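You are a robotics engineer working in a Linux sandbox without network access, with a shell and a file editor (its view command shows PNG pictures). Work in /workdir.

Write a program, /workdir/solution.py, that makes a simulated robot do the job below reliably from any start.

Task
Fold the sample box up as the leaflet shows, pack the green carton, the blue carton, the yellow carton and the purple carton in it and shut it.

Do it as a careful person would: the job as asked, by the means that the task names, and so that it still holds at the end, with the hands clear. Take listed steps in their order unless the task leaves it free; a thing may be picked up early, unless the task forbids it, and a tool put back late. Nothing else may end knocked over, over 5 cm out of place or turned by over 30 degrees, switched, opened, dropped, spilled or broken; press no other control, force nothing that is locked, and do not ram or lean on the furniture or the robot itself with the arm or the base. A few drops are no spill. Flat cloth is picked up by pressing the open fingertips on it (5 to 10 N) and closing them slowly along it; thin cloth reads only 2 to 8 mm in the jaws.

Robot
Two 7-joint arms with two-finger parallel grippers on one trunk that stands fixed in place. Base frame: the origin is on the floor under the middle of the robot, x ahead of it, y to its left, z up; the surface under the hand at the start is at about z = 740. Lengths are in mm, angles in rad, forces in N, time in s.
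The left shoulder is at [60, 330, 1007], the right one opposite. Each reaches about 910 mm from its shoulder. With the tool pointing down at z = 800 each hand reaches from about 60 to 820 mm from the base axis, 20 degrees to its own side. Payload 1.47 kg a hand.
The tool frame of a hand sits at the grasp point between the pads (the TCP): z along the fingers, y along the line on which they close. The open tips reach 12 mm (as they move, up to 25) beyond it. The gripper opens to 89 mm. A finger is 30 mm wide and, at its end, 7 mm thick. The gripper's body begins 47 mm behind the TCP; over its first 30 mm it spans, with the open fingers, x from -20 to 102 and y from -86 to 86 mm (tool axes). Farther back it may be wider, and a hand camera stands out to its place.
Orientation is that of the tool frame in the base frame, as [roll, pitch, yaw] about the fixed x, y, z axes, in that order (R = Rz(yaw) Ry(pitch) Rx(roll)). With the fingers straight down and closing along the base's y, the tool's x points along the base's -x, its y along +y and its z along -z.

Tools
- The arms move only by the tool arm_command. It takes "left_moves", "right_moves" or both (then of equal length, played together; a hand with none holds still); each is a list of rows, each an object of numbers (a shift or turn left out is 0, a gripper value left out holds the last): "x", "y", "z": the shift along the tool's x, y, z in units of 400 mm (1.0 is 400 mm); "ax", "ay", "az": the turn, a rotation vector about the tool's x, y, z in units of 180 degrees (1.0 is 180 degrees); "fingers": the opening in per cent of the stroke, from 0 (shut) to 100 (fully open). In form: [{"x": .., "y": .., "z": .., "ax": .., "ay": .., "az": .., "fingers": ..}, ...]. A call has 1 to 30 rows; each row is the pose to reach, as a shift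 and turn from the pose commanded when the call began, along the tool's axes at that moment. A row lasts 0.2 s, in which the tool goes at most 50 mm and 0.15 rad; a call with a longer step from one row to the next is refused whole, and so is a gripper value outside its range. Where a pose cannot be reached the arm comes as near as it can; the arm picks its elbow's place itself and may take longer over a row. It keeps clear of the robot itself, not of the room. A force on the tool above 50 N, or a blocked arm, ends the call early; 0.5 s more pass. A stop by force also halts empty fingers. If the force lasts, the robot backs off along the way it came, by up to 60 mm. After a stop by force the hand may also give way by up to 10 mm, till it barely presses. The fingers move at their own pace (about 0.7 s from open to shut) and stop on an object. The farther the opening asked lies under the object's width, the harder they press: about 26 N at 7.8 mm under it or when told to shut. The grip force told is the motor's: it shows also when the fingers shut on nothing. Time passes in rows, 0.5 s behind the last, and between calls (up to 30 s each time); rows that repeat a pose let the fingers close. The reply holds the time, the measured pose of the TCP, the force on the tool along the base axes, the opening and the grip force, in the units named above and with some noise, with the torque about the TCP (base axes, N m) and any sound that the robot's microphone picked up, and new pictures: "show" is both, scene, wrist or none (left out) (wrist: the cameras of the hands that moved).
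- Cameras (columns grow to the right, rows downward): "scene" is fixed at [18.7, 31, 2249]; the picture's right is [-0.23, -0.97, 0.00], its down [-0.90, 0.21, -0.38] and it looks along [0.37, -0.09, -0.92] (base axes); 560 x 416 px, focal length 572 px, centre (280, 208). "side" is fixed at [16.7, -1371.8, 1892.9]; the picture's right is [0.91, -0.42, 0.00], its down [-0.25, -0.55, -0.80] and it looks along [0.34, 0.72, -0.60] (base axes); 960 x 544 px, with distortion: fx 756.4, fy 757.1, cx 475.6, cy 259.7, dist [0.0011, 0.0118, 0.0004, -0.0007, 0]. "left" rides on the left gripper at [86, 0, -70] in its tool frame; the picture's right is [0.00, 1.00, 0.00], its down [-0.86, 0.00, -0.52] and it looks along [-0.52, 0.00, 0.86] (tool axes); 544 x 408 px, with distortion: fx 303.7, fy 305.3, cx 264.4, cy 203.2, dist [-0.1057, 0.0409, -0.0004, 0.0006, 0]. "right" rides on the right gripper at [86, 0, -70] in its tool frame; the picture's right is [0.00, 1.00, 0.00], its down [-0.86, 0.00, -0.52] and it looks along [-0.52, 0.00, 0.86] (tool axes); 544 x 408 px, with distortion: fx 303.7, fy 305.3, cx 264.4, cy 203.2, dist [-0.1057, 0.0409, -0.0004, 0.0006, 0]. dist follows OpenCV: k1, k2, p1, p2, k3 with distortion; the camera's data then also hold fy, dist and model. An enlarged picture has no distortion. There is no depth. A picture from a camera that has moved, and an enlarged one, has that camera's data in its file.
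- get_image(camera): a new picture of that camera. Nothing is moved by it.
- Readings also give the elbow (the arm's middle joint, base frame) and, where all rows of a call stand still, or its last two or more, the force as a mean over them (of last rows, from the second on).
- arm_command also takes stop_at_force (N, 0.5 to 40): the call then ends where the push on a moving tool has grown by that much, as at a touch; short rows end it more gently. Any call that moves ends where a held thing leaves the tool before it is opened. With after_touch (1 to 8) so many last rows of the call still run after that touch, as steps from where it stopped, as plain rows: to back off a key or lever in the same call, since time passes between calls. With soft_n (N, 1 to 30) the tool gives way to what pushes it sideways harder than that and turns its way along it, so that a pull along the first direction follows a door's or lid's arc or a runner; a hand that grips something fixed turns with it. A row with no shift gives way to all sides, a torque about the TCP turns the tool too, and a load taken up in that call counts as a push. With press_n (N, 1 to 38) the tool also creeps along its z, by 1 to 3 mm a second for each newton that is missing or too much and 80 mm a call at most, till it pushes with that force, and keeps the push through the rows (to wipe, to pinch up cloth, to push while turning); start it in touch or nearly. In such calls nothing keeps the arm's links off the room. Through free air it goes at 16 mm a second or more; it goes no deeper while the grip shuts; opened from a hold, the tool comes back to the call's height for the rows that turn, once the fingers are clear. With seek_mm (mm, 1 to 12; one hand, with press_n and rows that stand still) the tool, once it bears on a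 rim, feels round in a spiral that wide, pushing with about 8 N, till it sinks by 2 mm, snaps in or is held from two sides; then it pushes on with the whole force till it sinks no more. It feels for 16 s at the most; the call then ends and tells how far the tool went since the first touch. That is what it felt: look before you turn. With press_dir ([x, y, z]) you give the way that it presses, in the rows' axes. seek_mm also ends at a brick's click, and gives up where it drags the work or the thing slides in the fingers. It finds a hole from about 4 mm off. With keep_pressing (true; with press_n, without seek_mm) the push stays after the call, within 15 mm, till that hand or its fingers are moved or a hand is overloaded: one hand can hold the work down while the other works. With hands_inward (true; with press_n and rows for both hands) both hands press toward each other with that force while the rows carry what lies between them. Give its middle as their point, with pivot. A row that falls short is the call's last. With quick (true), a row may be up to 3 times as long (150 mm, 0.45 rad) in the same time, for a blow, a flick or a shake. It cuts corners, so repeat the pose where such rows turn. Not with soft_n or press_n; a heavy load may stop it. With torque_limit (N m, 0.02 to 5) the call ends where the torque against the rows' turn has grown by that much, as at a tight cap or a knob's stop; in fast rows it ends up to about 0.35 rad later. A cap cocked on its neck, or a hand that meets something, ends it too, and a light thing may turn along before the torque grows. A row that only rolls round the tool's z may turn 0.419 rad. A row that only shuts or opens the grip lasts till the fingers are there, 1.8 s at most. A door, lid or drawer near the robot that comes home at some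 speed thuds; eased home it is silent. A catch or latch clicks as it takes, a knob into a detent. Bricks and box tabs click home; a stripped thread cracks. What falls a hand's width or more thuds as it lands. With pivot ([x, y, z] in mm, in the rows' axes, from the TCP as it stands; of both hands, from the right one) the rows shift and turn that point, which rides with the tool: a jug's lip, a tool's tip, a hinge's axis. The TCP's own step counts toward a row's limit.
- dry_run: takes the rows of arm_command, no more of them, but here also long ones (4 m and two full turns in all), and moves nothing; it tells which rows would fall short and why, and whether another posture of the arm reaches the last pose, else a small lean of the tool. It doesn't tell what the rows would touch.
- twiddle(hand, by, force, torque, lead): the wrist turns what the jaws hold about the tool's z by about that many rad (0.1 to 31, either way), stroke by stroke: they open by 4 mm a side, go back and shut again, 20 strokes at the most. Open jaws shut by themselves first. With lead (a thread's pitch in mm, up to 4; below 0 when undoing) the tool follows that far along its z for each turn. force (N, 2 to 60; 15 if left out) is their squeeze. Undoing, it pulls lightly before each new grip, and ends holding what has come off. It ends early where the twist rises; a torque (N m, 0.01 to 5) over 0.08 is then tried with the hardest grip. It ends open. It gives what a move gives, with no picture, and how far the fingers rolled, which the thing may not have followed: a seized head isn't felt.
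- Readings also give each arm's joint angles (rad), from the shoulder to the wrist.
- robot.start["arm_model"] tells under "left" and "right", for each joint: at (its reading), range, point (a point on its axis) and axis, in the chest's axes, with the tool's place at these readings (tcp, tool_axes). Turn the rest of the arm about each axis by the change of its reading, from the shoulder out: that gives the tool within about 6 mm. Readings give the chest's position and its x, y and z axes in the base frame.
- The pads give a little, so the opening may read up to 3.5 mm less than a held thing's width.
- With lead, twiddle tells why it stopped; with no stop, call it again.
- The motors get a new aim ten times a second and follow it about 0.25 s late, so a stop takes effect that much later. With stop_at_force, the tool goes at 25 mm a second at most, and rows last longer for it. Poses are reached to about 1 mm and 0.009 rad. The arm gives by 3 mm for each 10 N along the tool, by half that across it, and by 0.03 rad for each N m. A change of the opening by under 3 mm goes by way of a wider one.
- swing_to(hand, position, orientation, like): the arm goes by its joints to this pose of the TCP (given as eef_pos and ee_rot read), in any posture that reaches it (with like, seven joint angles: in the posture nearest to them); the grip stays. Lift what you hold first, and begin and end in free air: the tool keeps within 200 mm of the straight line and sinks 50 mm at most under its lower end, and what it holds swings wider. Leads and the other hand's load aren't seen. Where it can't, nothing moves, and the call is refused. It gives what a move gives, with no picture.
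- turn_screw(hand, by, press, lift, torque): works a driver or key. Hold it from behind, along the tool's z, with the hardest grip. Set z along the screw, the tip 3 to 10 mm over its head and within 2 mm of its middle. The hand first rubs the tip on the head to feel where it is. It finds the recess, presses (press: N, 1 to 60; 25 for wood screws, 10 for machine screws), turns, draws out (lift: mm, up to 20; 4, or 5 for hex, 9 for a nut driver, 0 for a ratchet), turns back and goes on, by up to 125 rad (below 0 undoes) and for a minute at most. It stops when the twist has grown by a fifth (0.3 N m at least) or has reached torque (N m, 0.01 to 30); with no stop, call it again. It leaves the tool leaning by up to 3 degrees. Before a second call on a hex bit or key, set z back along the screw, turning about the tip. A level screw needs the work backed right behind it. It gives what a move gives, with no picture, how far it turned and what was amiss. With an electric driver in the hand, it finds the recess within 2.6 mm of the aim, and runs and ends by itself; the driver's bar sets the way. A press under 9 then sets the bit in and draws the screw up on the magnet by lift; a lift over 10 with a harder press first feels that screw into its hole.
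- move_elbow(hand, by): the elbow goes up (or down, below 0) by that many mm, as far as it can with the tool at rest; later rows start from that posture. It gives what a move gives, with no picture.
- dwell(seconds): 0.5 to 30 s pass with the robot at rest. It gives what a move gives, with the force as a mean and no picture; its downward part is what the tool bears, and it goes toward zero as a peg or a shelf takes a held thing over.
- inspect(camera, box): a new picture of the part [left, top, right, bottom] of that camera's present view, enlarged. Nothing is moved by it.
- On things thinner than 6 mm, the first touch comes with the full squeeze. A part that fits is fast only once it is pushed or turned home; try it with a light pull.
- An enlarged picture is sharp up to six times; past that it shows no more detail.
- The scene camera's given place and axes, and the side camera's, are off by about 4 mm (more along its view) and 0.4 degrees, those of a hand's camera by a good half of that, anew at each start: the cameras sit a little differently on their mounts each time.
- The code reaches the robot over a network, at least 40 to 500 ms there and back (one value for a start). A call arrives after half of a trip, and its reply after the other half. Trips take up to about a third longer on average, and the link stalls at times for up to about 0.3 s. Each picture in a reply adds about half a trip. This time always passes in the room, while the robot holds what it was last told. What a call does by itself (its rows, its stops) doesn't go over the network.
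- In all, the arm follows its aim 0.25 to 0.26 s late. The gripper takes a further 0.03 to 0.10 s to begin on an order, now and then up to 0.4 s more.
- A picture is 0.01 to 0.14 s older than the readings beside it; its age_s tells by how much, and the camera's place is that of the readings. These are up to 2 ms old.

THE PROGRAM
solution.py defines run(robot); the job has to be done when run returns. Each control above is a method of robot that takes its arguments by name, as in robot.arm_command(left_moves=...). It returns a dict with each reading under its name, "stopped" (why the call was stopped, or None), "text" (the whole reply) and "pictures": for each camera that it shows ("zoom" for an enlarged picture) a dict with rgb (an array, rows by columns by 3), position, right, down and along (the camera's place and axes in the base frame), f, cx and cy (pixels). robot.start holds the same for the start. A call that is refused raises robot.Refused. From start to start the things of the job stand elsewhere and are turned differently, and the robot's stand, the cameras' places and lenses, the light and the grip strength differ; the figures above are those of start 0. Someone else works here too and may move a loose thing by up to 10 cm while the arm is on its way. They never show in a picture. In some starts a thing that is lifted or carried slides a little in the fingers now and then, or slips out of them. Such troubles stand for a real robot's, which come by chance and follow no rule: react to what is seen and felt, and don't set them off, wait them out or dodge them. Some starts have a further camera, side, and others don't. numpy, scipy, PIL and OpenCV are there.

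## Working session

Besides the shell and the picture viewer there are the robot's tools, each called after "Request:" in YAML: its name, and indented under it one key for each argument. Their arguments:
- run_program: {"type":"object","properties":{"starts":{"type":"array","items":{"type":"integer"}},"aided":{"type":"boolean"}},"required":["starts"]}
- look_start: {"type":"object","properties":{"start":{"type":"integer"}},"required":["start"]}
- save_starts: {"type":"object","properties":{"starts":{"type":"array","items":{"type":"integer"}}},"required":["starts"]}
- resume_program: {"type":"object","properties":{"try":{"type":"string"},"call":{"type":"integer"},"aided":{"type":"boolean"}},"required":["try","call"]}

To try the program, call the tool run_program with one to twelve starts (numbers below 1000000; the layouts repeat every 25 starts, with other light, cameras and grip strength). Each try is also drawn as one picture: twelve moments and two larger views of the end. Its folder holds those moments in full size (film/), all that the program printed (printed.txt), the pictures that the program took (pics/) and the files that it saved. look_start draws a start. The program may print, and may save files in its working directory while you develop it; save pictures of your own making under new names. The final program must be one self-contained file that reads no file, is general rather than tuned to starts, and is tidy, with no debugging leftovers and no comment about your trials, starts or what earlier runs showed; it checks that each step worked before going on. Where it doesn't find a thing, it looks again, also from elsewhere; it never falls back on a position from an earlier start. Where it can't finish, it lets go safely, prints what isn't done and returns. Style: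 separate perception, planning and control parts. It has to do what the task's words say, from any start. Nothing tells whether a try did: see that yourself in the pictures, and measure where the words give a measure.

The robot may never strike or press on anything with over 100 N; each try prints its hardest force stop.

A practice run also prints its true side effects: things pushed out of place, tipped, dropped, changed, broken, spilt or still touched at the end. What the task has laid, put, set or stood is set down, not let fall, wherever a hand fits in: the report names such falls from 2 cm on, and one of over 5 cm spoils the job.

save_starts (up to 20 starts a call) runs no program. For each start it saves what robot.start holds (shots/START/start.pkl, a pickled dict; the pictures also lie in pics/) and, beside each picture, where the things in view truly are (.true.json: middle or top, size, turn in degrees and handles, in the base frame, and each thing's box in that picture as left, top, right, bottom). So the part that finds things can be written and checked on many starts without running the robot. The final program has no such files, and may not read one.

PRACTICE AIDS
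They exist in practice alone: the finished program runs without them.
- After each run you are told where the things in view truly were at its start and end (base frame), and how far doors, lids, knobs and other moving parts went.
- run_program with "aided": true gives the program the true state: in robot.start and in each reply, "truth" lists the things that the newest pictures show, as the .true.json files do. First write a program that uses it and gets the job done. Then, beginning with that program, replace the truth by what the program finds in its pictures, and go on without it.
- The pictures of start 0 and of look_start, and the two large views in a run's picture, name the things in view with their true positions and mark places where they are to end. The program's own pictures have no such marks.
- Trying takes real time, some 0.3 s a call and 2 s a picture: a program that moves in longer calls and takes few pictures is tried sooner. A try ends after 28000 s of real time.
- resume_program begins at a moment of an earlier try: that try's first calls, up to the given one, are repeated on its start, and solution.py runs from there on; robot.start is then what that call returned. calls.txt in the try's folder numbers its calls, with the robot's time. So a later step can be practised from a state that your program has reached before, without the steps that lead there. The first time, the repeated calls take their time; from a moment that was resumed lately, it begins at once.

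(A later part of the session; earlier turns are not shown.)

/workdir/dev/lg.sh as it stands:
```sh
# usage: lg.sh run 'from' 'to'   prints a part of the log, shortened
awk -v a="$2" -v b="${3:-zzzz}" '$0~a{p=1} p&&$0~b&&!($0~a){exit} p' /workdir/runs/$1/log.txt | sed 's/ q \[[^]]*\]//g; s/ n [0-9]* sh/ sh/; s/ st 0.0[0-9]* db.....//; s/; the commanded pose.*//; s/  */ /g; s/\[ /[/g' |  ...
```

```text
 setback stopped in row 7 (right hand): the held thing left the tool; the commanded pose is now the measured one
retry pack yellow 1 t 671.7
 setback the box is not where it was
retry pack yellow 2 t 729.0
 setback the box is not where it was
retry pack yellow 3 t 778.4
 setback the box is not where it was
Could not pack the yellow carton: the box is not where it was.
Not done: pack the yellow carton; pack the purple carton; shut the lid.

start 13: the program ran to its end; ended at 517 s after 190 calls; force stops 0; side effects: none; picture: runs/049_start13/film.png
truly, at the start (base frame, mm): sample box middle [554.0, 138.0, 742.0], turned 168.0 degrees; green carton middle [495.0, 354.0, 750.0], turned 74.0 degrees; sample box inside top [554.0, 136.0, 743.0], turned 168.0 degrees; blue carton middle [394.0, 305.0, 750.0], turned -140.0 degrees; yellow carton middle [467.0, -247.0, 750.0], turned 56.0 degrees; purple carton middle [345.0, -44.0, 750.0], turned 29.0 degrees; sample box lid flap middle [509.0, -73.0, 742.0], turned to -0.0 degrees (shut 90.0, open 0.0); sample box right front ear middle [449.0, 239.0, 742.0], turned to -0.0 degrees (shut 90.0, open 0.0); sample box right side middle [433.0, 164.0, 742.0], turned to -0.0 degrees (shut 90.0, open 0.0); sample box lid middle [523.0, -7.0, 742.0], turned to 0.0 degrees (shut 90.0, open 0.0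); sample box left lid wing middle [634.0, -34.0, 742.0], turned to 0.0 degrees (shut 90.0, open 0.0); sample box right back ear middle [417.0, 90.0, 742.0], turned to 0.0 degrees (shut 90.0, open 0.0); sample box right lid wing middle [410.0, 15.0, 742.0], turned to 0.0 degrees (shut 90.0, open 0.0); sample box back wall middle [538.0, 63.0, 742.0], turned to -0.0 degrees (shut 90.0, open 0.0); sample box front wall middle [570.0, 213.0, 742.0], turned to -0.0 degrees (shut 90.0, open 0.0); sample box wall top middle [575.0, 233.0, 742.0], turned to 0.0 degrees (shut 90.0, open 0.0)
truly, at the end (base frame, mm): sample box middle [406.0, -21.0, 741.0], turned -93.0 degrees; green carton middle [495.0, 354.0, 750.0], turned 74.0 degrees; sample box inside top [408.0, -21.0, 743.0], turned -93.0 degrees; blue carton middle [394.0, 305.0, 750.0], turned -140.0 degrees; yellow carton middle [470.0, -260.0, 750.0], turned 90.0 degrees; purple carton middle [350.0, -260.0, 750.0], turned 90.0 degrees; black plug middle [464.0, -482.0, 746.0], turned 177.0 degrees; blue plug middle [501.0, -494.0, 746.0], turned 177.0 degrees; green plug middle [427.0, -482.0, 746.0], turned 177.0 degrees; sample box right lid wing middle [546.0, -144.0, 763.0], turned to 1.4 degrees (shut 90.0, open 0.0); yellow plug middle [538.0, -506.0, 746.0], turned 177.0 degrees; red plug middle [390.0, -506.0, 746.0], turned 177.0 degrees; sample box right side middle [400.0, -127.0, 759.0], turned to 91.2 degrees (shut 90.0, open 0.0); sample box right back ear middle [456.0, -110.0, 758.0], turned to 92.6 degrees (shut 90.0, open 0.0); white plug middle [353.0, -494.0, 746.0], turned 177.0 degrees; sample box left lid wing middle [559.0, 85.0, 763.0], turned to 0.0 degrees (shut 90.0, open 0.0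)
truly, parts that move: sample box lid flap turns from 90 (shut) to 0 (open) degrees: -0 at the start, -0 to -0 on the way, -0 at the end; sample box right front ear turns from 90 (shut) to 0 (open) degrees: -0 at the start, -76.8 to 170.1 on the way, 89.4 at the end; sample box right side turns from 90 (shut) to 0 (open) degrees: -0 at the start, -0 to 159.8 on the way, 91.2 at the end; sample box lid turns from 90 (shut) to 0 (open) degrees: 0 at the start, -0.1 to 10.1 on the way, 3.5 at the end; sample box left lid wing turns from 90 (shut) to 0 (open) degrees: 0 at the start, 0 to 0 on the way, 0 at the end; sample box right back ear turns from 90 (shut) to 0 (open) degrees: 0 at the start, -76.8 to 170.4 on the way, 92.6 at the end; sample box right lid wing turns from 90 (shut) to 0 (open) degrees: 0 at the start, 0 to 1.4 on the way, 1.4 at the end; sample box back wall turns from 90 (shut) to 0 (open) degrees: -0 at the start, -0.2 to 1.2 on the way, 1.2 at the end
retry fold_back  1 t 432.9
retry fold_back  2 t 456.4
retry fold_back  3 t 476.6
Could not fold the back wall up: it was not seen to work.
Not done: fold the back wall up; fold the flap; fold the right wing; fold the left wing; pack the green carton; pack the blue carton; pack the yellow carton; pack the purple carton; shut the lid.

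start 18: the program ran to its end; ended at 415 s after 177 calls; force stops 0; side effects: none; picture: runs/049_start18/film.png
truly, at the start (base frame, mm): sample box middle [596.0, -17.0, 742.0], turned 156.0 degrees; green carton middle [435.0, 176.0, 750.0], turned -142.0 degrees; sample box inside top [596.0, -19.0, 743.0], turned 156.0 degrees; blue carton middle [686.0, 222.0, 750.0], turned -162.0 degrees; yellow carton middle [435.0, -269.0, 750.0], turned 127.0 degrees; purple carton middle [534.0, -332.0, 750.0], turned 180.0 degrees; sample box right lid wing middle [430.0, -108.0, 742.0], turned to 0.0 degrees (shut 90.0, open 0.0); sample box lid flap middle [508.0, -214.0, 742.0], turned to -0.0 degrees (shut 90.0, open 0.0); sample box lid middle [535.0, -153.0, 742.0], turned to 0.0 degrees (shut 90.0, open 0.0); sample box right back ear middle [452.0, -36.0, 742.0], turned to 0.0 degrees (shut 90.0, open 0.0); sample box back wall middle [565.0, -87.0, 742.0], turned to -0.0 degrees (shut 90.0, open 0.0); sample box left lid wing middle [639.0, -202.0, 742.0], turned to 0.0 degrees (shut 90.0, open 0.0); sample box right side middle [483.0, 34.0, 742.0], turned to -0.0 degrees (shut 90.0, open 0.0); sample box right front ear middle [515.0, 104.0, 742.0], turned to -0.0 degrees (shut 90.0, open 0.0); sample box left back ear middle [678.0, -137.0, 742.0], turned to 0.0 degrees (shut 90.0, open 0.0); sample box left side middle [710.0, -68.0, 742.0], turned to -0.0 degrees (shut 90.0, open 0.0)
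truly, at the end (base frame, mm): sample box middle [443.0, -24.0, 741.0], turned -93.0 degrees; green carton middle [439.0, 232.0, 750.0], turned -90.0 degrees; sample box inside top [444.0, -24.0, 743.0], turned -93.0 degrees; blue carton middle [686.0, 222.0, 750.0], turned -162.0 degrees; yellow carton middle [435.0, -269.0, 750.0], turned 127.0 degrees; purple carton middle [534.0, -332.0, 750.0], turned 180.0 degrees; sample box right lid wing middle [583.0, -146.0, 762.0], turned to 1.4 degrees (shut 90.0, open 0.0); sample box right side middle [437.0, -130.0, 759.0], turned to 90.8 degrees (shut 90.0, open 0.0); sample box right back ear middle [494.0, -113.0, 758.0], turned to 90.9 degrees (shut 90.0, open 0.0); sample box left back ear middle [509.0, 99.0, 759.0], turned to -78.3 degrees (shut 90.0, open 0.0); sample box left side middle [448.0, 82.0, 759.0], turned to 90.4 degrees (shut 90.0, open 0.0); sample box right front ear middle [382.0, -106.0, 759.0], turned to 89.4 degrees (shut 90.0, open 0.0); green plug middle [477.0, -582.0, 746.0], turned 177.0 degrees; sample box left lid wing middle [595.0, 83.0, 762.0], turned to 0.0 degrees (shut 90.0, open 0.0); black plug middle [514.0, -582.0, 746.0], turned 177.0 degrees; sample box left front ear middle [391.0, 64.0, 759.0], turned to 89.4 degrees (shut 90.0, open 0.0)
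truly, parts that move: sample box right lid wing turns from 90 (shut) to 0 (open) degrees: 0 at the start, 0 to 1.4 on the way, 1.4 at the end; sample box lid flap turns from 90 (shut) to 0 (open) degrees: -0 at the start, -0 to -0 on the way, -0 at the end; sample box lid turns from 90 (shut) to 0 (open) degrees: 0 at the start, -0.8 to 11 on the way, 6 at the end; sample box right back ear turns from 90 (shut) to 0 (open) degrees: 0 at the start, -77.1 to 172 on the way, 90.9 at the end; sample box back wall turns from 90 (shut) to 0 (open) degrees: -0 at the start, -0 to 1.2 on the way, 1.2 at the end; sample box left lid wing turns from 90 (shut) to 0 (open) degrees: 0 at the start, 0 to 0 on the way, 0 at the end; sample box right side turns from 90 (shut) to 0 (open) degrees: -0 at the start, -0 to 159.9 on the way, 90.8 at the end; sample box right front ear turns from 90 (shut) to 0 (open) degrees: -0 at the start, -77.2 to 172 on the way, 89.4 at the end
retry fold_back  1 t 343.3
retry fold_back  2 t 362.0
retry fold_back  3 t 382.2
Could not fold the back wall up: it was not seen to work.
Not done: fold the back wall up; fold the flap; fold the right wing; fold the left wing; pack the green carton; pack the blue carton; pack the yellow carton; pack the purple carton; shut the lid.

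start 19: the program ran to its end; ended at 712 s after 303 calls; force stops 0; side effects: none; picture: runs/049_start19/film.png
truly, at the start (base frame, mm): sample box middle [646.0, 81.0, 742.0], turned 170.0 degrees; green carton middle [508.0, 365.0, 750.0], turned 177.0 degrees; sample box inside top [645.0, 79.0, 743.0], turned 170.0 degrees; blue carton middle [625.0, 368.0, 750.0], turned 72.0 degrees; yellow carton middle [552.0, -177.0, 750.0], turned 107.0 degrees; purple carton middle [657.0, -252.0, 750.0], turned -46.0 degrees; sample box right front ear middle [537.0, 178.0, 742.0], turned to -0.0 degrees (shut 90.0, open 0.0); sample box right side middle [523.0, 102.0, 742.0], turned to -0.0 degrees (shut 90.0, open 0.0); sample box inner wall middle [666.0, 197.0, 742.0], turned to 0.0 degrees (shut 90.0, open 0.0); sample box wall top middle [663.0, 177.0, 742.0], turned to 0.0 degrees (shut 90.0, open 0.0); sample box front wall middle [659.0, 156.0, 742.0], turned to -0.0 degrees (shut 90.0, open 0.0); sample box right back ear middle [511.0, 27.0, 742.0], turned to 0.0 degrees (shut 90.0, open 0.0); sample box right lid wing middle [507.0, -48.0, 742.0], turned to 0.0 degrees (shut 90.0, open 0.0); sample box lid flap middle [609.0, -132.0, 742.0], turned to -0.0 degrees (shut 90.0, open 0.0); sample box lid middle [620.0, -65.0, 742.0], turned to 0.0 degrees (shut 90.0, open 0.0); sample box back wall middle [633.0, 5.0, 742.0], turned to -0.0 degrees (shut 90.0, open 0.0)
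truly, at the end (base frame, mm): sample box middle [471.0, -18.0, 741.0], turned -95.0 degrees; green carton middle [505.0, 23.0, 753.0], turned 175.0 degrees; sample box inside top [473.0, -18.0, 743.0], turned -95.0 degrees; blue carton middle [459.0, 28.0, 753.0], turned -5.0 degrees; yellow carton middle [492.0, -69.0, 753.0], turned -5.0 degrees; purple carton middle [447.0, -62.0, 753.0], turned 175.0 degrees; green plug middle [527.0, -432.0, 746.0], turned 177.0 degrees; white plug middle [453.0, -444.0, 746.0], turned 177.0 degrees; black plug middle [564.0, -432.0, 746.0], turned 177.0 degrees; red plug middle [490.0, -456.0, 746.0], turned 177.0 degrees; blue plug middle [601.0, -444.0, 746.0], turned 177.0 degrees; sample box right side middle [462.0, -124.0, 759.0], turned to 90.9 degrees (shut 90.0, open 0.0); yellow plug middle [638.0, -456.0, 746.0], turned 177.0 degrees; sample box right lid wing middle [467.0, -118.0, 763.0], turned to 99.3 degrees (shut 90.0, open 0.0); sample box right back ear middle [518.0, -109.0, 758.0], turned to 91.3 degrees (shut 90.0, open 0.0); sample box left side middle [481.0, 88.0, 759.0], turned to 90.8 degrees (shut 90.0, open 0.0)
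truly, parts that move: sample box right front ear turns from 90 (shut) to 0 (open) degrees: -0 at the start, -74.1 to 172 on the way, 89.4 at the end; sample box right side turns from 90 (shut) to 0 (open) degrees: -0 at the start, -0 to 158.9 on the way, 90.9 at the end; sample box inner wall turns from 90 (shut) to 0 (open) degrees: 0 at the start, 0 to 110.7 on the way, 91.3 at the end; sample box wall top turns from 90 (shut) to 0 (open) degrees: 0 at the start, -0.3 to 98.6 on the way, 87.5 at the end; sample box front wall turns from 90 (shut) to 0 (open) degrees: -0 at the start, -0 to 91.9 on the way, 89.1 at the end; sample box right back ear turns from 90 (shut) to 0 (open) degrees: 0 at the start, -74.1 to 171.4 on the way, 91.3 at the end; sample box right lid wing turns from 90 (shut) to 0 (open) degrees: 0 at the start, 0 to 168.4 on the way, 99.3 at the end; sample box lid flap turns from 90 (shut) to 0 (open) degrees: -0 at the start, -11.6 to 128.6 on the way, 84.7 at the end
retry fold_back  1 t 354.3
The box is folded, packed and shut.

start 23: the program ran to its end; ended at 539 s after 194 calls; force stops 0; side effects: none; picture: runs/049_start23/film.png
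truly, at the start (base frame, mm): sample box middle [597.0, 49.0, 742.0], turned 76.0 degrees; green carton middle [606.0, 242.0, 750.0], turned -95.0 degrees; sample box inside top [596.0, 50.0, 743.0], turned 76.0 degrees; blue carton middle [465.0, 304.0, 750.0], turned -130.0 degrees; yellow carton middle [448.0, -344.0, 750.0], turned -95.0 degrees; purple carton middle [609.0, -181.0, 750.0], turned 75.0 degrees; sample box left back ear middle [494.0, -52.0, 742.0], turned to 0.0 degrees (shut 90.0, open 0.0); sample box left lid wing middle [424.0, -25.0, 742.0], turned to 0.0 degrees (shut 90.0, open 0.0); sample box right lid wing middle [479.0, 197.0, 742.0], turned to 0.0 degrees (shut 90.0, open 0.0); sample box left side middle [567.0, -71.0, 742.0], turned to -0.0 degrees (shut 90.0, open 0.0); sample box lid flap middle [388.0, 102.0, 742.0], turned to -0.0 degrees (shut 90.0, open 0.0); sample box lid middle [454.0, 85.0, 742.0], turned to 0.0 degrees (shut 90.0, open 0.0); sample box right back ear middle [554.0, 188.0, 742.0], turned to 0.0 degrees (shut 90.0, open 0.0); sample box back wall middle [523.0, 68.0, 742.0], turned to -0.0 degrees (shut 90.0, open 0.0); sample box left front ear middle [642.0, -89.0, 742.0], turned to -0.0 degrees (shut 90.0, open 0.0); sample box right side middle [628.0, 170.0, 742.0], turned to -0.0 degrees (shut 90.0, open 0.0)
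truly, at the end (base frame, mm): sample box middle [409.0, -21.0, 741.0], turned -94.0 degrees; green carton middle [611.0, 267.0, 750.0], turned -90.0 degrees; sample box inside top [411.0, -21.0, 743.0], turned -94.0 degrees; blue carton middle [465.0, 304.0, 750.0], turned -130.0 degrees; yellow carton middle [448.0, -344.0, 750.0], turned -95.0 degrees; purple carton middle [641.0, -217.0, 750.0], turned 90.0 degrees; sample box right lid wing middle [545.0, -145.0, 772.0], turned to 1.3 degrees (shut 90.0, open 0.0); black plug middle [464.0, -532.0, 746.0], turned 177.0 degrees; sample box right side middle [403.0, -127.0, 759.0], turned to 90.7 degrees (shut 90.0, open 0.0); sample box right back ear middle [459.0, -111.0, 759.0], turned to 91.3 degrees (shut 90.0, open 0.0); green plug middle [427.0, -532.0, 746.0], turned 177.0 degrees; blue plug middle [501.0, -544.0, 746.0], turned 177.0 degrees; yellow plug middle [538.0, -556.0, 746.0], turned 177.0 degrees; sample box left lid wing middle [559.0, 84.0, 772.0], turned to 0.1 degrees (shut 90.0, open 0.0); sample box left side middle [416.0, 85.0, 759.0], turned to 90.3 degrees (shut 90.0, open 0.0); red plug middle [390.0, -556.0, 746.0], turned 177.0 degrees
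truly, parts that move: sample box left back ear turns from 90 (shut) to 0 (open) degrees: 0 at the start, -76.9 to 171 on the way, 93.6 at the end; sample box left lid wing turns from 90 (shut) to 0 (open) degrees: 0 at the start, 0 to 0.1 on the way, 0.1 at the end; sample box right lid wing turns from 90 (shut) to 0 (open) degrees: 0 at the start, 0 to 1.4 on the way, 1.3 at the end; sample box left side turns from 90 (shut) to 0 (open) degrees: -0 at the start, -0.1 to 159.8 on the way, 90.3 at the end; sample box lid flap turns from 90 (shut) to 0 (open) degrees: -0 at the start, -0.1 to -0 on the way, -0.1 at the end; sample box lid turns from 90 (shut) to 0 (open) degrees: 0 at the start, -0.1 to 5.9 on the way, 4 at the end; sample box right back ear turns from 90 (shut) to 0 (open) degrees: 0 at the start, -76.2 to 169.7 on the way, 91.3 at the end; sample box back wall turns from 90 (shut) to 0 (open) degrees: -0 at the start, -0 to 4.1 on the way, 4.1 at the end
retry fold_back  1 t 459.5
retry fold_back  2 t 480.4
retry fold_back  3 t 504.4
Could not fold the back wall up: it was not seen to work.
Not done: fold the back wall up; fold the flap; fold the right wing; fold the left wing; pack the green carton; pack the blue carton; pack the yellow carton; pack the purple carton; shut the lid.

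start 24: the program ran to its end; ended at 488 s after 203 calls; force stops 0; side effects: none; picture: runs/049_start24/film.png
truly, at the start (base frame, mm): sample box middle [558.0, -20.0, 742.0], turned -81.0 degrees; green carton middle [674.0, 197.0, 750.0], turned 159.0 degrees; sample box inside top [560.0, -20.0, 743.0], turned -81.0 degrees; blue carton middle [772.0, 156.0, 750.0], turned -33.0 degrees; yellow carton middle [475.0, -242.0, 750.0], turned 95.0 degrees; purple carton middle [620.0, -279.0, 750.0], turned 35.0 degrees; sample box right front ear middle [501.0, -154.0, 742.0], turned to -0.0 degrees (shut 90.0, open 0.0); sample box inner wall middle [442.0, -38.0, 742.0], turned to 0.0 degrees (shut 90.0, open 0.0); sample box wall top middle [462.0, -35.0, 742.0], turned to 0.0 degrees (shut 90.0, open 0.0); sample box right side middle [577.0, -143.0, 742.0], turned to -0.0 degrees (shut 90.0, open 0.0); sample box front wall middle [483.0, -31.0, 742.0], turned to -0.0 degrees (shut 90.0, open 0.0); sample box right back ear middle [652.0, -131.0, 742.0], turned to 0.0 degrees (shut 90.0, open 0.0); sample box back wall middle [634.0, -8.0, 742.0], turned to -0.0 degrees (shut 90.0, open 0.0); sample box left front ear middle [464.0, 91.0, 742.0], turned to -0.0 degrees (shut 90.0, open 0.0); sample box right lid wing middle [725.0, -110.0, 742.0], turned to 0.0 degrees (shut 90.0, open 0.0); sample box left side middle [540.0, 103.0, 742.0], turned to -0.0 degrees (shut 90.0, open 0.0)
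truly, at the end (base frame, mm): sample box middle [533.0, -19.0, 742.0], turned -84.0 degrees; green carton middle [674.0, 197.0, 750.0], turned 159.0 degrees; sample box inside top [535.0, -18.0, 743.0], turned -84.0 degrees; blue carton middle [751.0, 289.0, 750.0], turned -90.0 degrees; yellow carton middle [480.0, -257.0, 750.0], turned 90.0 degrees; purple carton middle [620.0, -279.0, 750.0], turned 35.0 degrees; sample box right side middle [545.0, -126.0, 759.0], turned to 84.6 degrees (shut 90.0, open 0.0); green plug middle [527.0, -532.0, 746.0], turned 177.0 degrees; sample box right front ear middle [483.0, -112.0, 761.0], turned to 79.3 degrees (shut 90.0, open 0.0); black plug middle [564.0, -532.0, 746.0], turned 177.0 degrees; white plug middle [453.0, -544.0, 746.0], turned 177.0 degrees; red plug middle [490.0, -556.0, 746.0], turned 177.0 degrees; blue plug middle [601.0, -544.0, 746.0], turned 177.0 degrees; sample box right back ear middle [597.0, -100.0, 761.0], turned to 90.7 degrees (shut 90.0, open 0.0); sample box left side middle [522.0, 87.0, 759.0], turned to 90.9 degrees (shut 90.0, open 0.0); yellow plug middle [638.0, -556.0, 746.0], turned 177.0 degrees
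truly, parts that move: sample box right front ear turns from 90 (shut) to 0 (open) degrees: -0 at the start, -75.1 to 170.8 on the way, 79.3 at the end; sample box inner wall turns from 90 (shut) to 0 (open) degrees: 0 at the start, -1.2 to 64.2 on the way, 33.5 at the end; sample box wall top turns from 90 (shut) to 0 (open) degrees: 0 at the start, -1.4 to 98.5 on the way, 49.2 at the end; sample box right side turns from 90 (shut) to 0 (open) degrees: -0 at the start, -0 to 159.2 on the way, 84.6 at the end; sample box front wall turns from 90 (shut) to 0 (open) degrees: -0 at the start, -0.5 to 92 on the way, 13.1 at the end; sample box right back ear turns from 90 (shut) to 0 (open) degrees: 0 at the start, -75.1 to 171.1 on the way, 90.7 at the end; sample box back wall turns from 90 (shut) to 0 (open) degrees: -0 at the start, -0.1 to 0.3 on the way, -0.1 at the end; sample box left front ear turns from 90 (shut) to 0 (open) degrees: -0 at the start, -75.6 to 172 on the way, 87.1 at the end
retry fold_ears left 1 t 235.1
retry fold_front  1 t 346.8
retry fold_front  2 t 386.5
 setback a hand could not reach its place
retry fold_front  3 t 436.8
 setback a hand could not reach its place
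Could not roll the front wall into its slots: a hand could not reach its place.
Not done: roll the front wall into its slots; fold the back wall up; fold the flap; fold the right wing; fold the left wing; pack the green carton; pack the blue carton; pack the yellow carton; pack the purple carton; shut the lid.

start 3: the program ran to its end; ended at 829 s after 382 calls; force stops 0; side effects: none; picture: runs/049_start3/film.png
truly, at the start (base frame, mm): sample box middle [452.0, 17.0, 742.0], turned -110.0 degrees; green carton middle [474.0, 304.0, 750.0], turned -178.0 degrees; sample box inside top [454.0, 16.0, 743.0], turned -110.0 degrees; blue carton middle [613.0, 238.0, 750.0], turned -61.0 degrees; yellow carton middle [584.0, -167.0, 753.0], turned -137.0 degrees; purple carton middle [642.0, -291.0, 750.0], turned -169.0 degrees; sample box right back ear middle [481.0, -125.0, 742.0], turned to 0.0 degrees (shut 90.0, open 0.0); sample box right side middle [409.0, -100.0, 742.0], turned to -0.0 degrees (shut 90.0, open 0.0); sample box right lid wing middle [554.0, -142.0, 741.0], turned to -0.1 degrees (shut 90.0, open 0.0); sample box right front ear middle [337.0, -73.0, 742.0], turned to -0.0 degrees (shut 90.0, open 0.0); sample box back wall middle [524.0, -10.0, 742.0], turned to -0.0 degrees (shut 90.0, open 0.0); sample box lid middle [591.0, -34.0, 742.0], turned to -0.0 degrees (shut 90.0, open 0.0); sample box front wall middle [380.0, 43.0, 742.0], turned to 0.0 degrees (shut 90.0, open 0.0); sample box wall top middle [361.0, 51.0, 742.0], turned to 0.0 degrees (shut 90.0, open 0.0); sample box left front ear middle [423.0, 160.0, 742.0], turned to 0.0 degrees (shut 90.0, open 0.0); sample box inner wall middle [341.0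, 58.0, 742.0], turned to 0.0 degrees (shut 90.0, open 0.0)
truly, at the end (base frame, mm): sample box middle [409.0, -20.0, 741.0], turned -92.0 degrees; green carton middle [440.0, 25.0, 753.0], turned 179.0 degrees; sample box inside top [411.0, -20.0, 743.0], turned -92.0 degrees; blue carton middle [392.0, 27.0, 753.0], turned 178.0 degrees; yellow carton middle [434.0, -69.0, 753.0], turned 178.0 degrees; purple carton middle [388.0, -67.0, 753.0], turned 178.0 degrees; sample box right lid wing middle [462.0, -121.0, 821.0], turned to 103.0 degrees (shut 90.0, open 0.0); black plug middle [464.0, -482.0, 746.0], turned 177.0 degrees; green plug middle [427.0, -482.0, 746.0], turned 177.0 degrees; blue plug middle [501.0, -494.0, 746.0], turned 177.0 degrees; yellow plug middle [538.0, -506.0, 746.0], turned 177.0 degrees; sample box left lid wing middle [468.0, 78.0, 821.0], turned to 102.0 degrees (shut 90.0, open 0.0); red plug middle [390.0, -506.0, 746.0], turned 177.0 degrees; sample box right side middle [406.0, -126.0, 759.0], turned to 92.0 degrees (shut 90.0, open 0.0); sample box right back ear middle [462.0, -107.0, 758.0], turned to 88.7 degrees (shut 90.0, open 0.0); white plug middle [353.0, -494.0, 746.0], turned 177.0 degrees
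truly, parts that move: sample box right back ear turns from 90 (shut) to 0 (open) degrees: 0 at the start, -76.5 to 171.9 on the way, 88.7 at the end; sample box right side turns from 90 (shut) to 0 (open) degrees: -0 at the start, -0 to 159.7 on the way, 92 at the end; sample box right lid wing turns from 90 (shut) to 0 (open) degrees: -0.1 at the start, -0.1 to 172 on the way, 103 at the end; sample box right front ear turns from 90 (shut) to 0 (open) degrees: -0 at the start, -76.5 to 172 on the way, 89.4 at the end; sample box back wall turns from 90 (shut) to 0 (open) degrees: -0 at the start, -0.2 to 90.8 on the way, 52.2 at the end; sample box lid turns from 90 (shut) to 0 (open) degrees: -0 at the start, -0.2 to 87.6 on the way, 50.6 at the end; sample box front wall turns from 90 (shut) to 0 (open) degrees: 0 at the start, 0 to 91.9 on the way, 89.1 at the end; sample box wall top turns from 90 (shut) to 0 (open) degrees: 0 at the start, 0 to 98.3 on the way, 85.2 at the end
retry fold_back  1 t 320.2
 setback the lid is caught on its way down
retry shut  1 t 619.6
 setback the box is not where it was
retry shut  3 t 660.2
Could not shut the lid: the box was not found.
Not done: shut the lid.

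start 9: the program ran to its end; ended at 524 s after 231 calls; force stops 0; side effects: none; picture: runs/049_start9/film.png
truly, at the start (base frame, mm): sample box middle [533.0, -64.0, 742.0], turned -6.0 degrees; green carton middle [462.0, 305.0, 750.0], turned -125.0 degrees; sample box inside top [533.0, -63.0, 743.0], turned -6.0 degrees; blue carton middle [299.0, 86.0, 750.0], turned 61.0 degrees; yellow carton middle [401.0, -208.0, 750.0], turned 83.0 degrees; purple carton middle [510.0, -222.0, 750.0], turned -107.0 degrees; sample box lid flap middle [557.0, 150.0, 742.0], turned to -0.0 degrees (shut 90.0, open 0.0); sample box left lid wing middle [436.0, 98.0, 742.0], turned to 0.0 degrees (shut 90.0, open 0.0); sample box lid middle [549.0, 83.0, 742.0], turned to 0.0 degrees (shut 90.0, open 0.0); sample box left front ear middle [401.0, -127.0, 742.0], turned to -0.0 degrees (shut 90.0, open 0.0); sample box inner wall middle [519.0, -181.0, 742.0], turned to 0.0 degrees (shut 90.0, open 0.0); sample box wall top middle [522.0, -161.0, 742.0], turned to 0.0 degrees (shut 90.0, open 0.0); sample box left back ear middle [418.0, 25.0, 742.0], turned to 0.0 degrees (shut 90.0, open 0.0); sample box back wall middle [541.0, 12.0, 742.0], turned to -0.0 degrees (shut 90.0, open 0.0); sample box front wall middle [524.0, -140.0, 742.0], turned to -0.0 degrees (shut 90.0, open 0.0); sample box right lid wing middle [663.0, 72.0, 742.0], turned to 0.0 degrees (shut 90.0, open 0.0)
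truly, at the end (base frame, mm): sample box middle [375.0, -20.0, 742.0], turned -88.0 degrees; green carton middle [462.0, 305.0, 750.0], turned -125.0 degrees; sample box inside top [376.0, -20.0, 743.0], turned -88.0 degrees; blue carton middle [312.0, 228.0, 750.0], turned 90.0 degrees; yellow carton middle [401.0, -271.0, 750.0], turned 90.0 degrees; purple carton middle [523.0, -269.0, 750.0], turned -89.0 degrees; blue plug middle [451.0, -494.0, 746.0], turned 177.0 degrees; black plug middle [414.0, -482.0, 746.0], turned 177.0 degrees; yellow plug middle [488.0, -506.0, 746.0], turned 177.0 degrees; green plug middle [377.0, -482.0, 746.0], turned 177.0 degrees; sample box right lid wing middle [528.0, -130.0, 742.0], turned to 0.0 degrees (shut 90.0, open 0.0); sample box right back ear middle [433.0, -110.0, 764.0], turned to 90.9 degrees (shut 90.0, open 0.0); sample box right side middle [378.0, -131.0, 759.0], turned to 74.6 degrees (shut 90.0, open 0.0); red plug middle [340.0, -506.0, 746.0], turned 177.0 degrees; sample box left lid wing middle [522.0, 99.0, 742.0], turned to 0.1 degrees (shut 90.0, open 0.0); white plug middle [303.0, -494.0, 746.0], turned 177.0 degrees
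truly, parts that move: sample box lid flap turns from 90 (shut) to 0 (open) degrees: -0 at the start, -0 to -0 on the way, 0 at the end; sample box left lid wing turns from 90 (shut) to 0 (open) degrees: 0 at the start, 0 to 0.2 on the way, 0.1 at the end; sample box lid turns from 90 (shut) to 0 (open) degrees: 0 at the start, -0.2 to 1.1 on the way, -0.1 at the end; sample box left front ear turns from 90 (shut) to 0 (open) degrees: -0 at the start, -78.4 to 172 on the way, 109.3 at the end; sample box inner wall turns from 90 (shut) to 0 (open) degrees: 0 at the start, -0.1 to 22 on the way, 21.3 at the end; sample box wall top turns from 90 (shut) to 0 (open) degrees: 0 at the start, 0 to 159.4 on the way, 155.6 at the end; sample box left back ear turns from 90 (shut) to 0 (open) degrees: 0 at the start, -78.4 to 168.8 on the way, 94 at the end; sample box back wall turns from 90 (shut) to 0 (open) degrees: -0 at the start, -0 to 0.7 on the way, 0 at the end
retry fold_front  1 t 333.9
retry fold_front  2 t 399.4
 setback the box is not where it was
retry fold_front  3 t 456.9
Could not roll the front wall into its slots: the box is not where it was.
Not done: roll the front wall into its slots; fold the back wall up; fold the flap; fold the right wing; fold the left wing; pack the green carton; pack the blue carton; pack the yellow carton; pack the purple carton; shut the lid.

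start 7: the program ran to its end; ended at 841 s after 335 calls; force stops 0; side effects: none; picture: runs/049_start7/film.png
truly, at the start (base frame, mm): sample box middle [591.0, 56.0, 742.0], turned 109.0 degrees; green carton middle [636.0, 253.0, 750.0], turned -13.0 degrees; sample box inside top [590.0, 56.0, 743.0], turned 109.0 degrees; blue carton middle [477.0, 309.0, 750.0], turned 62.0 degrees; yellow carton middle [491.0, -197.0, 750.0], turned 11.0 degrees; purple carton middle [729.0, -212.0, 750.0], turned -141.0 degrees; sample box right back ear middle [480.0, 149.0, 742.0], turned to 0.0 degrees (shut 90.0, open 0.0); sample box right lid wing middle [412.0, 117.0, 742.0], turned to 0.0 degrees (shut 90.0, open 0.0); sample box right side middle [552.0, 174.0, 742.0], turned to -0.0 degrees (shut 90.0, open 0.0); sample box left lid wing middle [486.0, -100.0, 742.0], turned to 0.0 degrees (shut 90.0, open 0.0); sample box lid middle [451.0, 9.0, 742.0], turned to 0.0 degrees (shut 90.0, open 0.0); sample box back wall middle [519.0, 32.0, 742.0], turned to -0.0 degrees (shut 90.0, open 0.0); sample box left back ear middle [559.0, -85.0, 742.0], turned to 0.0 degrees (shut 90.0, open 0.0); sample box lid flap middle [387.0, -13.0, 742.0], turned to -0.0 degrees (shut 90.0, open 0.0); sample box right front ear middle [625.0, 198.0, 742.0], turned to -0.0 degrees (shut 90.0, open 0.0); sample box left side middle [631.0, -61.0, 742.0], turned to -0.0 degrees (shut 90.0, open 0.0)
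truly, at the end (base frame, mm): sample box middle [474.0, -16.0, 741.0], turned -95.0 degrees; green carton middle [507.0, 26.0, 753.0], turned 175.0 degrees; sample box inside top [476.0, -16.0, 743.0], turned -95.0 degrees; blue carton middle [460.0, 31.0, 753.0], turned -5.0 degrees; yellow carton middle [495.0, -65.0, 753.0], turned -5.0 degrees; purple carton middle [451.0, -62.0, 753.0], turned 175.0 degrees; green plug middle [527.0, -482.0, 746.0], turned 177.0 degrees; white plug middle [453.0, -494.0, 746.0], turned 177.0 degrees; black plug middle [564.0, -482.0, 746.0], turned 177.0 degrees; red plug middle [490.0, -506.0, 746.0], turned 177.0 degrees; sample box right side middle [465.0, -121.0, 759.0], turned to 91.0 degrees (shut 90.0, open 0.0); sample box right lid wing middle [470.0, -116.0, 764.0], turned to 99.9 degrees (shut 90.0, open 0.0); blue plug middle [601.0, -494.0, 746.0], turned 177.0 degrees; sample box right back ear middle [521.0, -106.0, 758.0], turned to 91.8 degrees (shut 90.0, open 0.0); sample box left side middle [484.0, 90.0, 759.0], turned to 91.3 degrees (shut 90.0, open 0.0); yellow plug middle [638.0, -506.0, 746.0], turned 177.0 degrees
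truly, parts that move: sample box right back ear turns from 90 (shut) to 0 (open) degrees: 0 at the start, -75.5 to 171.5 on the way, 91.8 at the end; sample box right lid wing turns from 90 (shut) to 0 (open) degrees: 0 at the start, 0 to 169 on the way, 99.9 at the end; sample box right side turns from 90 (shut) to 0 (open) degrees: -0 at the start, -0 to 159.4 on the way, 91 at the end; sample box left lid wing turns from 90 (shut) to 0 (open) degrees: 0 at the start, 0 to 170.2 on the way, 99.7 at the end; sample box lid turns from 90 (shut) to 0 (open) degrees: 0 at the start, -0.2 to 94.1 on the way, 94.1 at the end; sample box back wall turns from 90 (shut) to 0 (open) degrees: -0 at the start, -0.8 to 88.7 on the way, 86.5 at the end; sample box left back ear turns from 90 (shut) to 0 (open) degrees: 0 at the start, -76.4 to 172 on the way, 89.3 at the end; sample box lid flap turns from 90 (shut) to 0 (open) degrees: -0 at the start, -11.3 to 111.1 on the way, 84.9 at the end
retry fold_back  1 t 456.0
The box is folded, packed and shut.

start 15: the program ran to its end; ended at 742 s after 336 calls; force stops 0; side effects: none; picture: runs/049_start15/film.png
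truly, at the start (base frame, mm): sample box middle [600.0, -101.0, 742.0], turned -136.0 degrees; green carton middle [594.0, 247.0, 750.0], turned 14.0 degrees; sample box inside top [601.0, -102.0, 743.0], turned -136.0 degrees; blue carton middle [502.0, 130.0, 750.0], turned -5.0 degrees; yellow carton middle [457.0, -274.0, 750.0], turned -105.0 degrees; purple carton middle [789.0, -338.0, 750.0], turned 101.0 degrees; sample box right front ear middle [458.0, -132.0, 742.0], turned to -0.0 degrees (shut 90.0, open 0.0); sample box right side middle [511.0, -188.0, 742.0], turned to -0.0 degrees (shut 90.0, open 0.0); sample box right back ear middle [564.0, -242.0, 742.0], turned to 0.0 degrees (shut 90.0, open 0.0); sample box right lid wing middle [623.0, -289.0, 742.0], turned to 0.0 degrees (shut 90.0, open 0.0); sample box inner wall middle [518.0, -17.0, 742.0], turned to 0.0 degrees (shut 90.0, open 0.0); sample box front wall middle [547.0, -46.0, 742.0], turned to -0.0 degrees (shut 90.0, open 0.0); sample box wall top middle [532.0, -31.0, 742.0], turned to 0.0 degrees (shut 90.0, open 0.0); sample box back wall middle [654.0, -156.0, 742.0], turned to -0.0 degrees (shut 90.0, open 0.0); sample box left front ear middle [635.0, 40.0, 742.0], turned to -0.0 degrees (shut 90.0, open 0.0)
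truly, at the end (base frame, mm): sample box middle [474.0, -13.0, 741.0], turned -95.0 degrees; green carton middle [502.0, 29.0, 753.0], turned -4.0 degrees; sample box inside top [476.0, -13.0, 743.0], turned -95.0 degrees; blue carton middle [459.0, 34.0, 753.0], turned 175.0 degrees; yellow carton middle [496.0, -61.0, 753.0], turned 175.0 degrees; purple carton middle [451.0, -58.0, 753.0], turned -5.0 degrees; sample box right side middle [465.0, -119.0, 759.0], turned to 92.2 degrees (shut 90.0, open 0.0); sample box right lid wing middle [471.0, -113.0, 764.0], turned to 99.7 degrees (shut 90.0, open 0.0); sample box right back ear middle [521.0, -103.0, 758.0], turned to 92.7 degrees (shut 90.0, open 0.0); sample box left side middle [483.0, 93.0, 759.0], turned to 90.5 degrees (shut 90.0, open 0.0); sample box left lid wing middle [487.0, 86.0, 764.0], turned to 99.9 degrees (shut 90.0, open 0.0); sample box right front ear middle [411.0, -93.0, 758.0], turned to 89.4 degrees (shut 90.0, open 0.0); sample box left front ear middle [425.0, 76.0, 759.0], turned to 89.4 degrees (shut 90.0, open 0.0); sample box left back ear middle [537.0, 68.0, 759.0], turned to 89.2 degrees (shut 90.0, open 0.0); green plug middle [527.0, -582.0, 746.0], turned 177.0 degrees; black plug middle [564.0, -582.0, 746.0], turned 177.0 degrees
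truly, parts that move: sample box right front ear turns from 90 (shut) to 0 (open) degrees: -0 at the start, -71.9 to 171.8 on the way, 89.4 at the end; sample box right side turns from 90 (shut) to 0 (open) degrees: -0 at the start, -0 to 158.2 on the way, 92.2 at the end; sample box right back ear turns from 90 (shut) to 0 (open) degrees: 0 at the start, -71.9 to 172 on the way, 92.7 at the end; sample box right lid wing turns from 90 (shut) to 0 (open) degrees: 0 at the start, 0 to 169.1 on the way, 99.7 at the end; sample box inner wall turns from 90 (shut) to 0 (open) degrees: 0 at the start, 0 to 111 on the way, 92.1 at the end; sample box front wall turns from 90 (shut) to 0 (open) degrees: -0 at the start, -0 to 92 on the way, 89.1 at the end; sample box wall top turns from 90 (shut) to 0 (open) degrees: 0 at the start, -0.3 to 98.5 on the way, 86.7 at the end; sample box back wall turns from 90 (shut) to 0 (open) degrees: -0 at the start, -0.5 to 89.2 on the way, 86.4 at the end
 setback stopped in row 3 (left hand): the held thing left the tool; the commanded pose is now the measured one
retry lay_out  1 t 35.0
retry fold_back  1 t 346.9
retry fold_back  2 t 366.5
 setback the carton is not in the fingers
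retry pack blue 1 t 557.6
The box is folded, packed and shut.
```

```bash
cd /workdir; for s in 10 22 13 18 7 15; do echo "== $s"; W=150 sh dev/lg.sh 049_start$s 'STEP fold_back  0' 'STEP fold_flap' | grep -E 'pry_lid|SEE' | grep -v travel | awk 'NR<=9' ; done
```

```text
== 10
 143 349 SEE ok at 450 -24 -90.0 moved [-0.5 -0.4 -0. ] err [1.7 -1.6 0.2] sh 0.98 iw=86/90 bw=0/0 lid=-1/? ls=97/92 lbe=91/96 rs=98/91
 145 358 . pry_lid/push_edge (l F [-5.4 -3.5 28.3]) R tip [122.4 161.6 2.8] F [3. 9.6 1.1] w 51.5
 146 362 . fold_back/pry_lid (l F [-3.3 -4.7 28.4]) R tip [120.2 48.6 117.3] F [0.3 -0.2 -0.5] w 50.1
 147 364 . fold_back/pry_lid (l F [-3.8 -4.1 29. ]) R tip [193.3 137.6 84.1] F [-0.9 0.1 0.2] w 50.1
 149 368 SEE ok at 448 -25 -91.6 moved [-1.8 -1.8 -1.6] err [2.1 -1.1 0. ] sh 0.96 iw=86/90 bw=2/0 lid=9/? ls=97/92 lbe=91/96 rs=98/91
 151 377 . pry_lid/push_edge (l F [-3. -4. 27.8]) R tip [121.8 161.5 3.2] F [1.6 7.1 0.6] w 51.3
 152 378 . fold_back/pry_lid (l F [-0.5 -0.3 2. ]) R tip [122.1 160.2 5.6] F [0.4 0.3 0.1] w 50.1
 153 379 . fold_back/pry_lid L tip [-28.7 -20.3 5.6] F [-1.2 -2.6 30.9] w 0.0
 154 383 . fold_back/pry_lid (l F [-2.3 -3.9 32. ]) R tip [116.4 47. 117.8] F [-0.7 1.9 1.2] w 50.4
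== 22
 164 368 SEE ok at 411 -20 -88.8 moved [-1.2 0.1 -0. ] err [-0.3 -0.3 -0.1] sh 0.98 bw=0/0 lid=-0/? ls=94/90
 166 376 . pry_lid/push_edge (l F [-4.7 -5.7 29.6]) R tip [121.3 162.8 3.7] F [3.4 7.1 1.2] w 51.3
 167 380 . fold_back/pry_lid (l F [-4. -6. 30.9]) R tip [117.2 47.1 117.6] F [-0.4 -0.9 0.2] w 49.4
 168 382 . fold_back/pry_lid (l F [-4.3 -5.6 31.3]) R tip [192.8 140.1 82.9] F [0.2 -0.4 -0.4] w 49.4
 170 386 SEE ok at 410 -22 -90.0 moved [-1.2 -1.9 -1.2] err [-0.3 -0.4 -0. ] sh 0.97 bw=1/0 lid=18/? ls=94/90
 172 395 . pry_lid/push_edge (l F [-3.8 -5.4 30.6]) R tip [122.2 161.5 3. ] F [2.8 10.3 2.1] w 51.5
 173 396 . fold_back/pry_lid (l F [-1.1 -0.3 4. ]) R tip [122. 161.1 3.8] F [0.3 -0.3 1.1] w 49.6
 174 397 . fold_back/pry_lid L tip [-28.6 -19.3 5.4] F [-2.1 -4. 31.6] w 0.1
 175 401 . fold_back/pry_lid (l F [-1.6 -3.7 31.3]) R tip [119. 48.8 118.5] F [-0.3 -0.1 0.5] w 49.6
== 13
 154 413 SEE ok at 413 -20 271.1 moved [-0.8 -0.4 -0. ] err [-0.4 0.1 0.2] sh 0.97 bw=0/0 lid=-1/?
 156 422 . pry_lid/push_edge (l F [-4.2 -5. 30.2]) R tip [120.9 161.8 3.4] F [3.3 8.7 0.3] w 51.7
 157 426 . fold_back/pry_lid (l F [-4.9 -5.6 30.7]) R tip [116.8 47.9 115.1] F [0.7 -0.3 -1.1] w 49.7
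 158 429 . fold_back/pry_lid (l F [-3.7 -5.4 31.4]) R tip [193.1 137.4 83.8] F [-1.2 -0.3 0.1] w 49.7
 160 433 SEE ok at 411 -21 269.8 moved [-1.5 -1.7 -1.3] err [-0.4 -0.2 0.1] sh 0.98 bw=2/0 lid=17/?
 162 442 . pry_lid/push_edge (l F [-3.4 -4.5 29.9]) R tip [120.1 162.3 3.3] F [1.7 9. 0.5] w 51.3
 163 444 . fold_back/pry_lid (l F [-1.5 -1. 3.6]) R tip [120. 160.9 6.8] F [-0.7 0.5 0.7] w 50.0
 164 445 . fold_back/pry_lid L tip [-29.6 -18.5 5.6] F [-4. -2.7 29.9] w 0.0
 165 449 . fold_back/pry_lid (l F [-4. -3.2 29.7]) R tip [117. 47.7 117.1] F [-0.7 0.2 0.2] w 49.5
== 18
 141 326 SEE ok at 450 -22 270.3 moved [-2. -0.1 -0.1] err [-0.6 1.1 -0.5] sh 0.94 iw=86/90 bw=-1/0 lid=1/? lbe=91/-78 rs=87/91
 143 333 . pry_lid/push_edge (l F [-4.3 -5.7 31.2]) R tip [121.7 161.6 3.2] F [3.4 7.3 -0.1] w 51.6
 144 338 . fold_back/pry_lid (l F [-3.4 -5.5 29.9]) R tip [117.5 48.1 114.9] F [-0.2 -0.1 0. ] w 50.1
 145 339 . fold_back/pry_lid (l F [-4.9 -5.9 31.1]) R tip [194.3 140.8 86.2] F [-0.5 0.5 0.4] w 50.1
 147 343 SEE ok at 448 -23 268.9 moved [-1.9 -1.7 -1.5] err [-0.7 1. -0.6] sh 0.90 iw=86/90 bw=2/0 lid=16/? lbe=91/-78 rs=87/91
 149 351 . pry_lid/push_edge (l F [-3.6 -6.4 30.4]) R tip [121.3 162.8 3.4] F [0.6 7.1 0.9] w 50.9
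 150 356 . fold_back/pry_lid (l F [-2. -4.6 29.8]) R tip [118.8 49.3 115. ] F [0.1 0.8 0.1] w 49.7
 151 358 . fold_back/pry_lid (l F [-4.1 -5.5 30.1]) R tip [194.1 139. 85.5] F [-0.9 0.7 -0.4] w 49.7
 153 362 SEE ok at 448 -25 268.2 moved [-0.2 -1.2 -0.6] err [-0.6 0.9 -0.5] sh 0.88 iw=86/90 bw=2/1 lid=25/? lbe=91/-78 rs=87/91
== 7
 171 436 SEE ok at 487 -22 271.1 moved [-0.8 -0. -0. ] err [1.3 -1. 0.1] sh 0.94 wt=92/86 iw=86/93 bw=1/0 lid=-1/? ls=97/92 rs=96/91
 173 445 . pry_lid/push_edge (l F [-2.7 -5. 28.3]) R tip [123. 161.1 3.1] F [4.3 9.5 -0.7] w 51.6
 174 450 . fold_back/pry_lid (l F [-3.4 -5.4 29.7]) R tip [117.5 46.9 117.7] F [-0.1 0.1 -0.2] w 50.0
 175 452 . fold_back/pry_lid (l F [-4.5 -4.3 29.1]) R tip [194. 137.3 84.2] F [-0.1 -0.3 -1. ] w 50.0
 177 456 SEE ok at 485 -24 269.7 moved [-1.7 -1.9 -1.4] err [1.6 -1.5 0. ] sh 0.96 wt=92/86 iw=86/93 bw=2/0 lid=12/? ls=97/92 rs=96/91
 179 465 . pry_lid/push_edge (l F [-2.6 -5. 29. ]) R tip [122.2 161.6 3.1] F [1.9 9.1 0.2] w 51.4
 180 466 . fold_back/pry_lid (l F [-1.5 0.4 3.3]) R tip [122. 160.5 6. ] F [0.2 0. 0.7] w 49.9
 181 468 . fold_back/pry_lid L tip [-29.4 -19.4 5.5] F [-3.9 -4.6 31.1] w 0.0
 182 471 . fold_back/pry_lid (l F [-3.1 -5.3 30.2]) R tip [118.6 48.4 117. ] F [2.1 1.4 0.3] w 50.3
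== 15
 145 329 SEE ok at 487 -18 -88.9 moved [-1.3 0.5 -0. ] err [1.6 -0.8 0.1] sh 0.95 wt=92/87 iw=86/92 bw=0/0 lid=-1/? ls=97/91 lbe=91/96
 147 337 . pry_lid/push_edge (l F [-5. -5.2 31.5]) R tip [122.1 161.5 2.9] F [2.7 9.7 0.7] w 51.6
 148 341 . fold_back/pry_lid (l F [-4.7 -6.4 30.2]) R tip [118.8 46.7 117. ] F [-0.8 -0.8 1. ] w 49.8
 149 343 . fold_back/pry_lid (l F [-4.8 -6.4 31.6]) R tip [194.8 136.9 84. ] F [-0.6 0.1 0.2] w 49.8
 151 347 SEE ok at 486 -20 -90.0 moved [-1.3 -1.6 -1.2] err [1.5 -0.8 0.2] sh 0.91 wt=92/87 iw=86/92 bw=1/0 lid=15/? ls=97/91 lbe=91/96
 153 355 . pry_lid/push_edge (l F [-3. -5.9 30.9]) R tip [120.5 162.2 2.6] F [2.5 9.5 1.3] w 51.2
 154 356 . fold_back/pry_lid (l F [-1.6 -1.1 2.9]) R tip [119.9 161.2 5.5] F [-0.7 0.5 0.3] w 49.8
 155 357 . fold_back/pry_lid L tip [-29. -18.9 5.7] F [-2.3 -5.3 32.6] w 0.0
 156 361 . fold_back/pry_lid (l F [-2.3 -4.6 33.2]) R tip [119.6 47.6 118.2] F [0.3 -0.4 0.5] w 49.8
```

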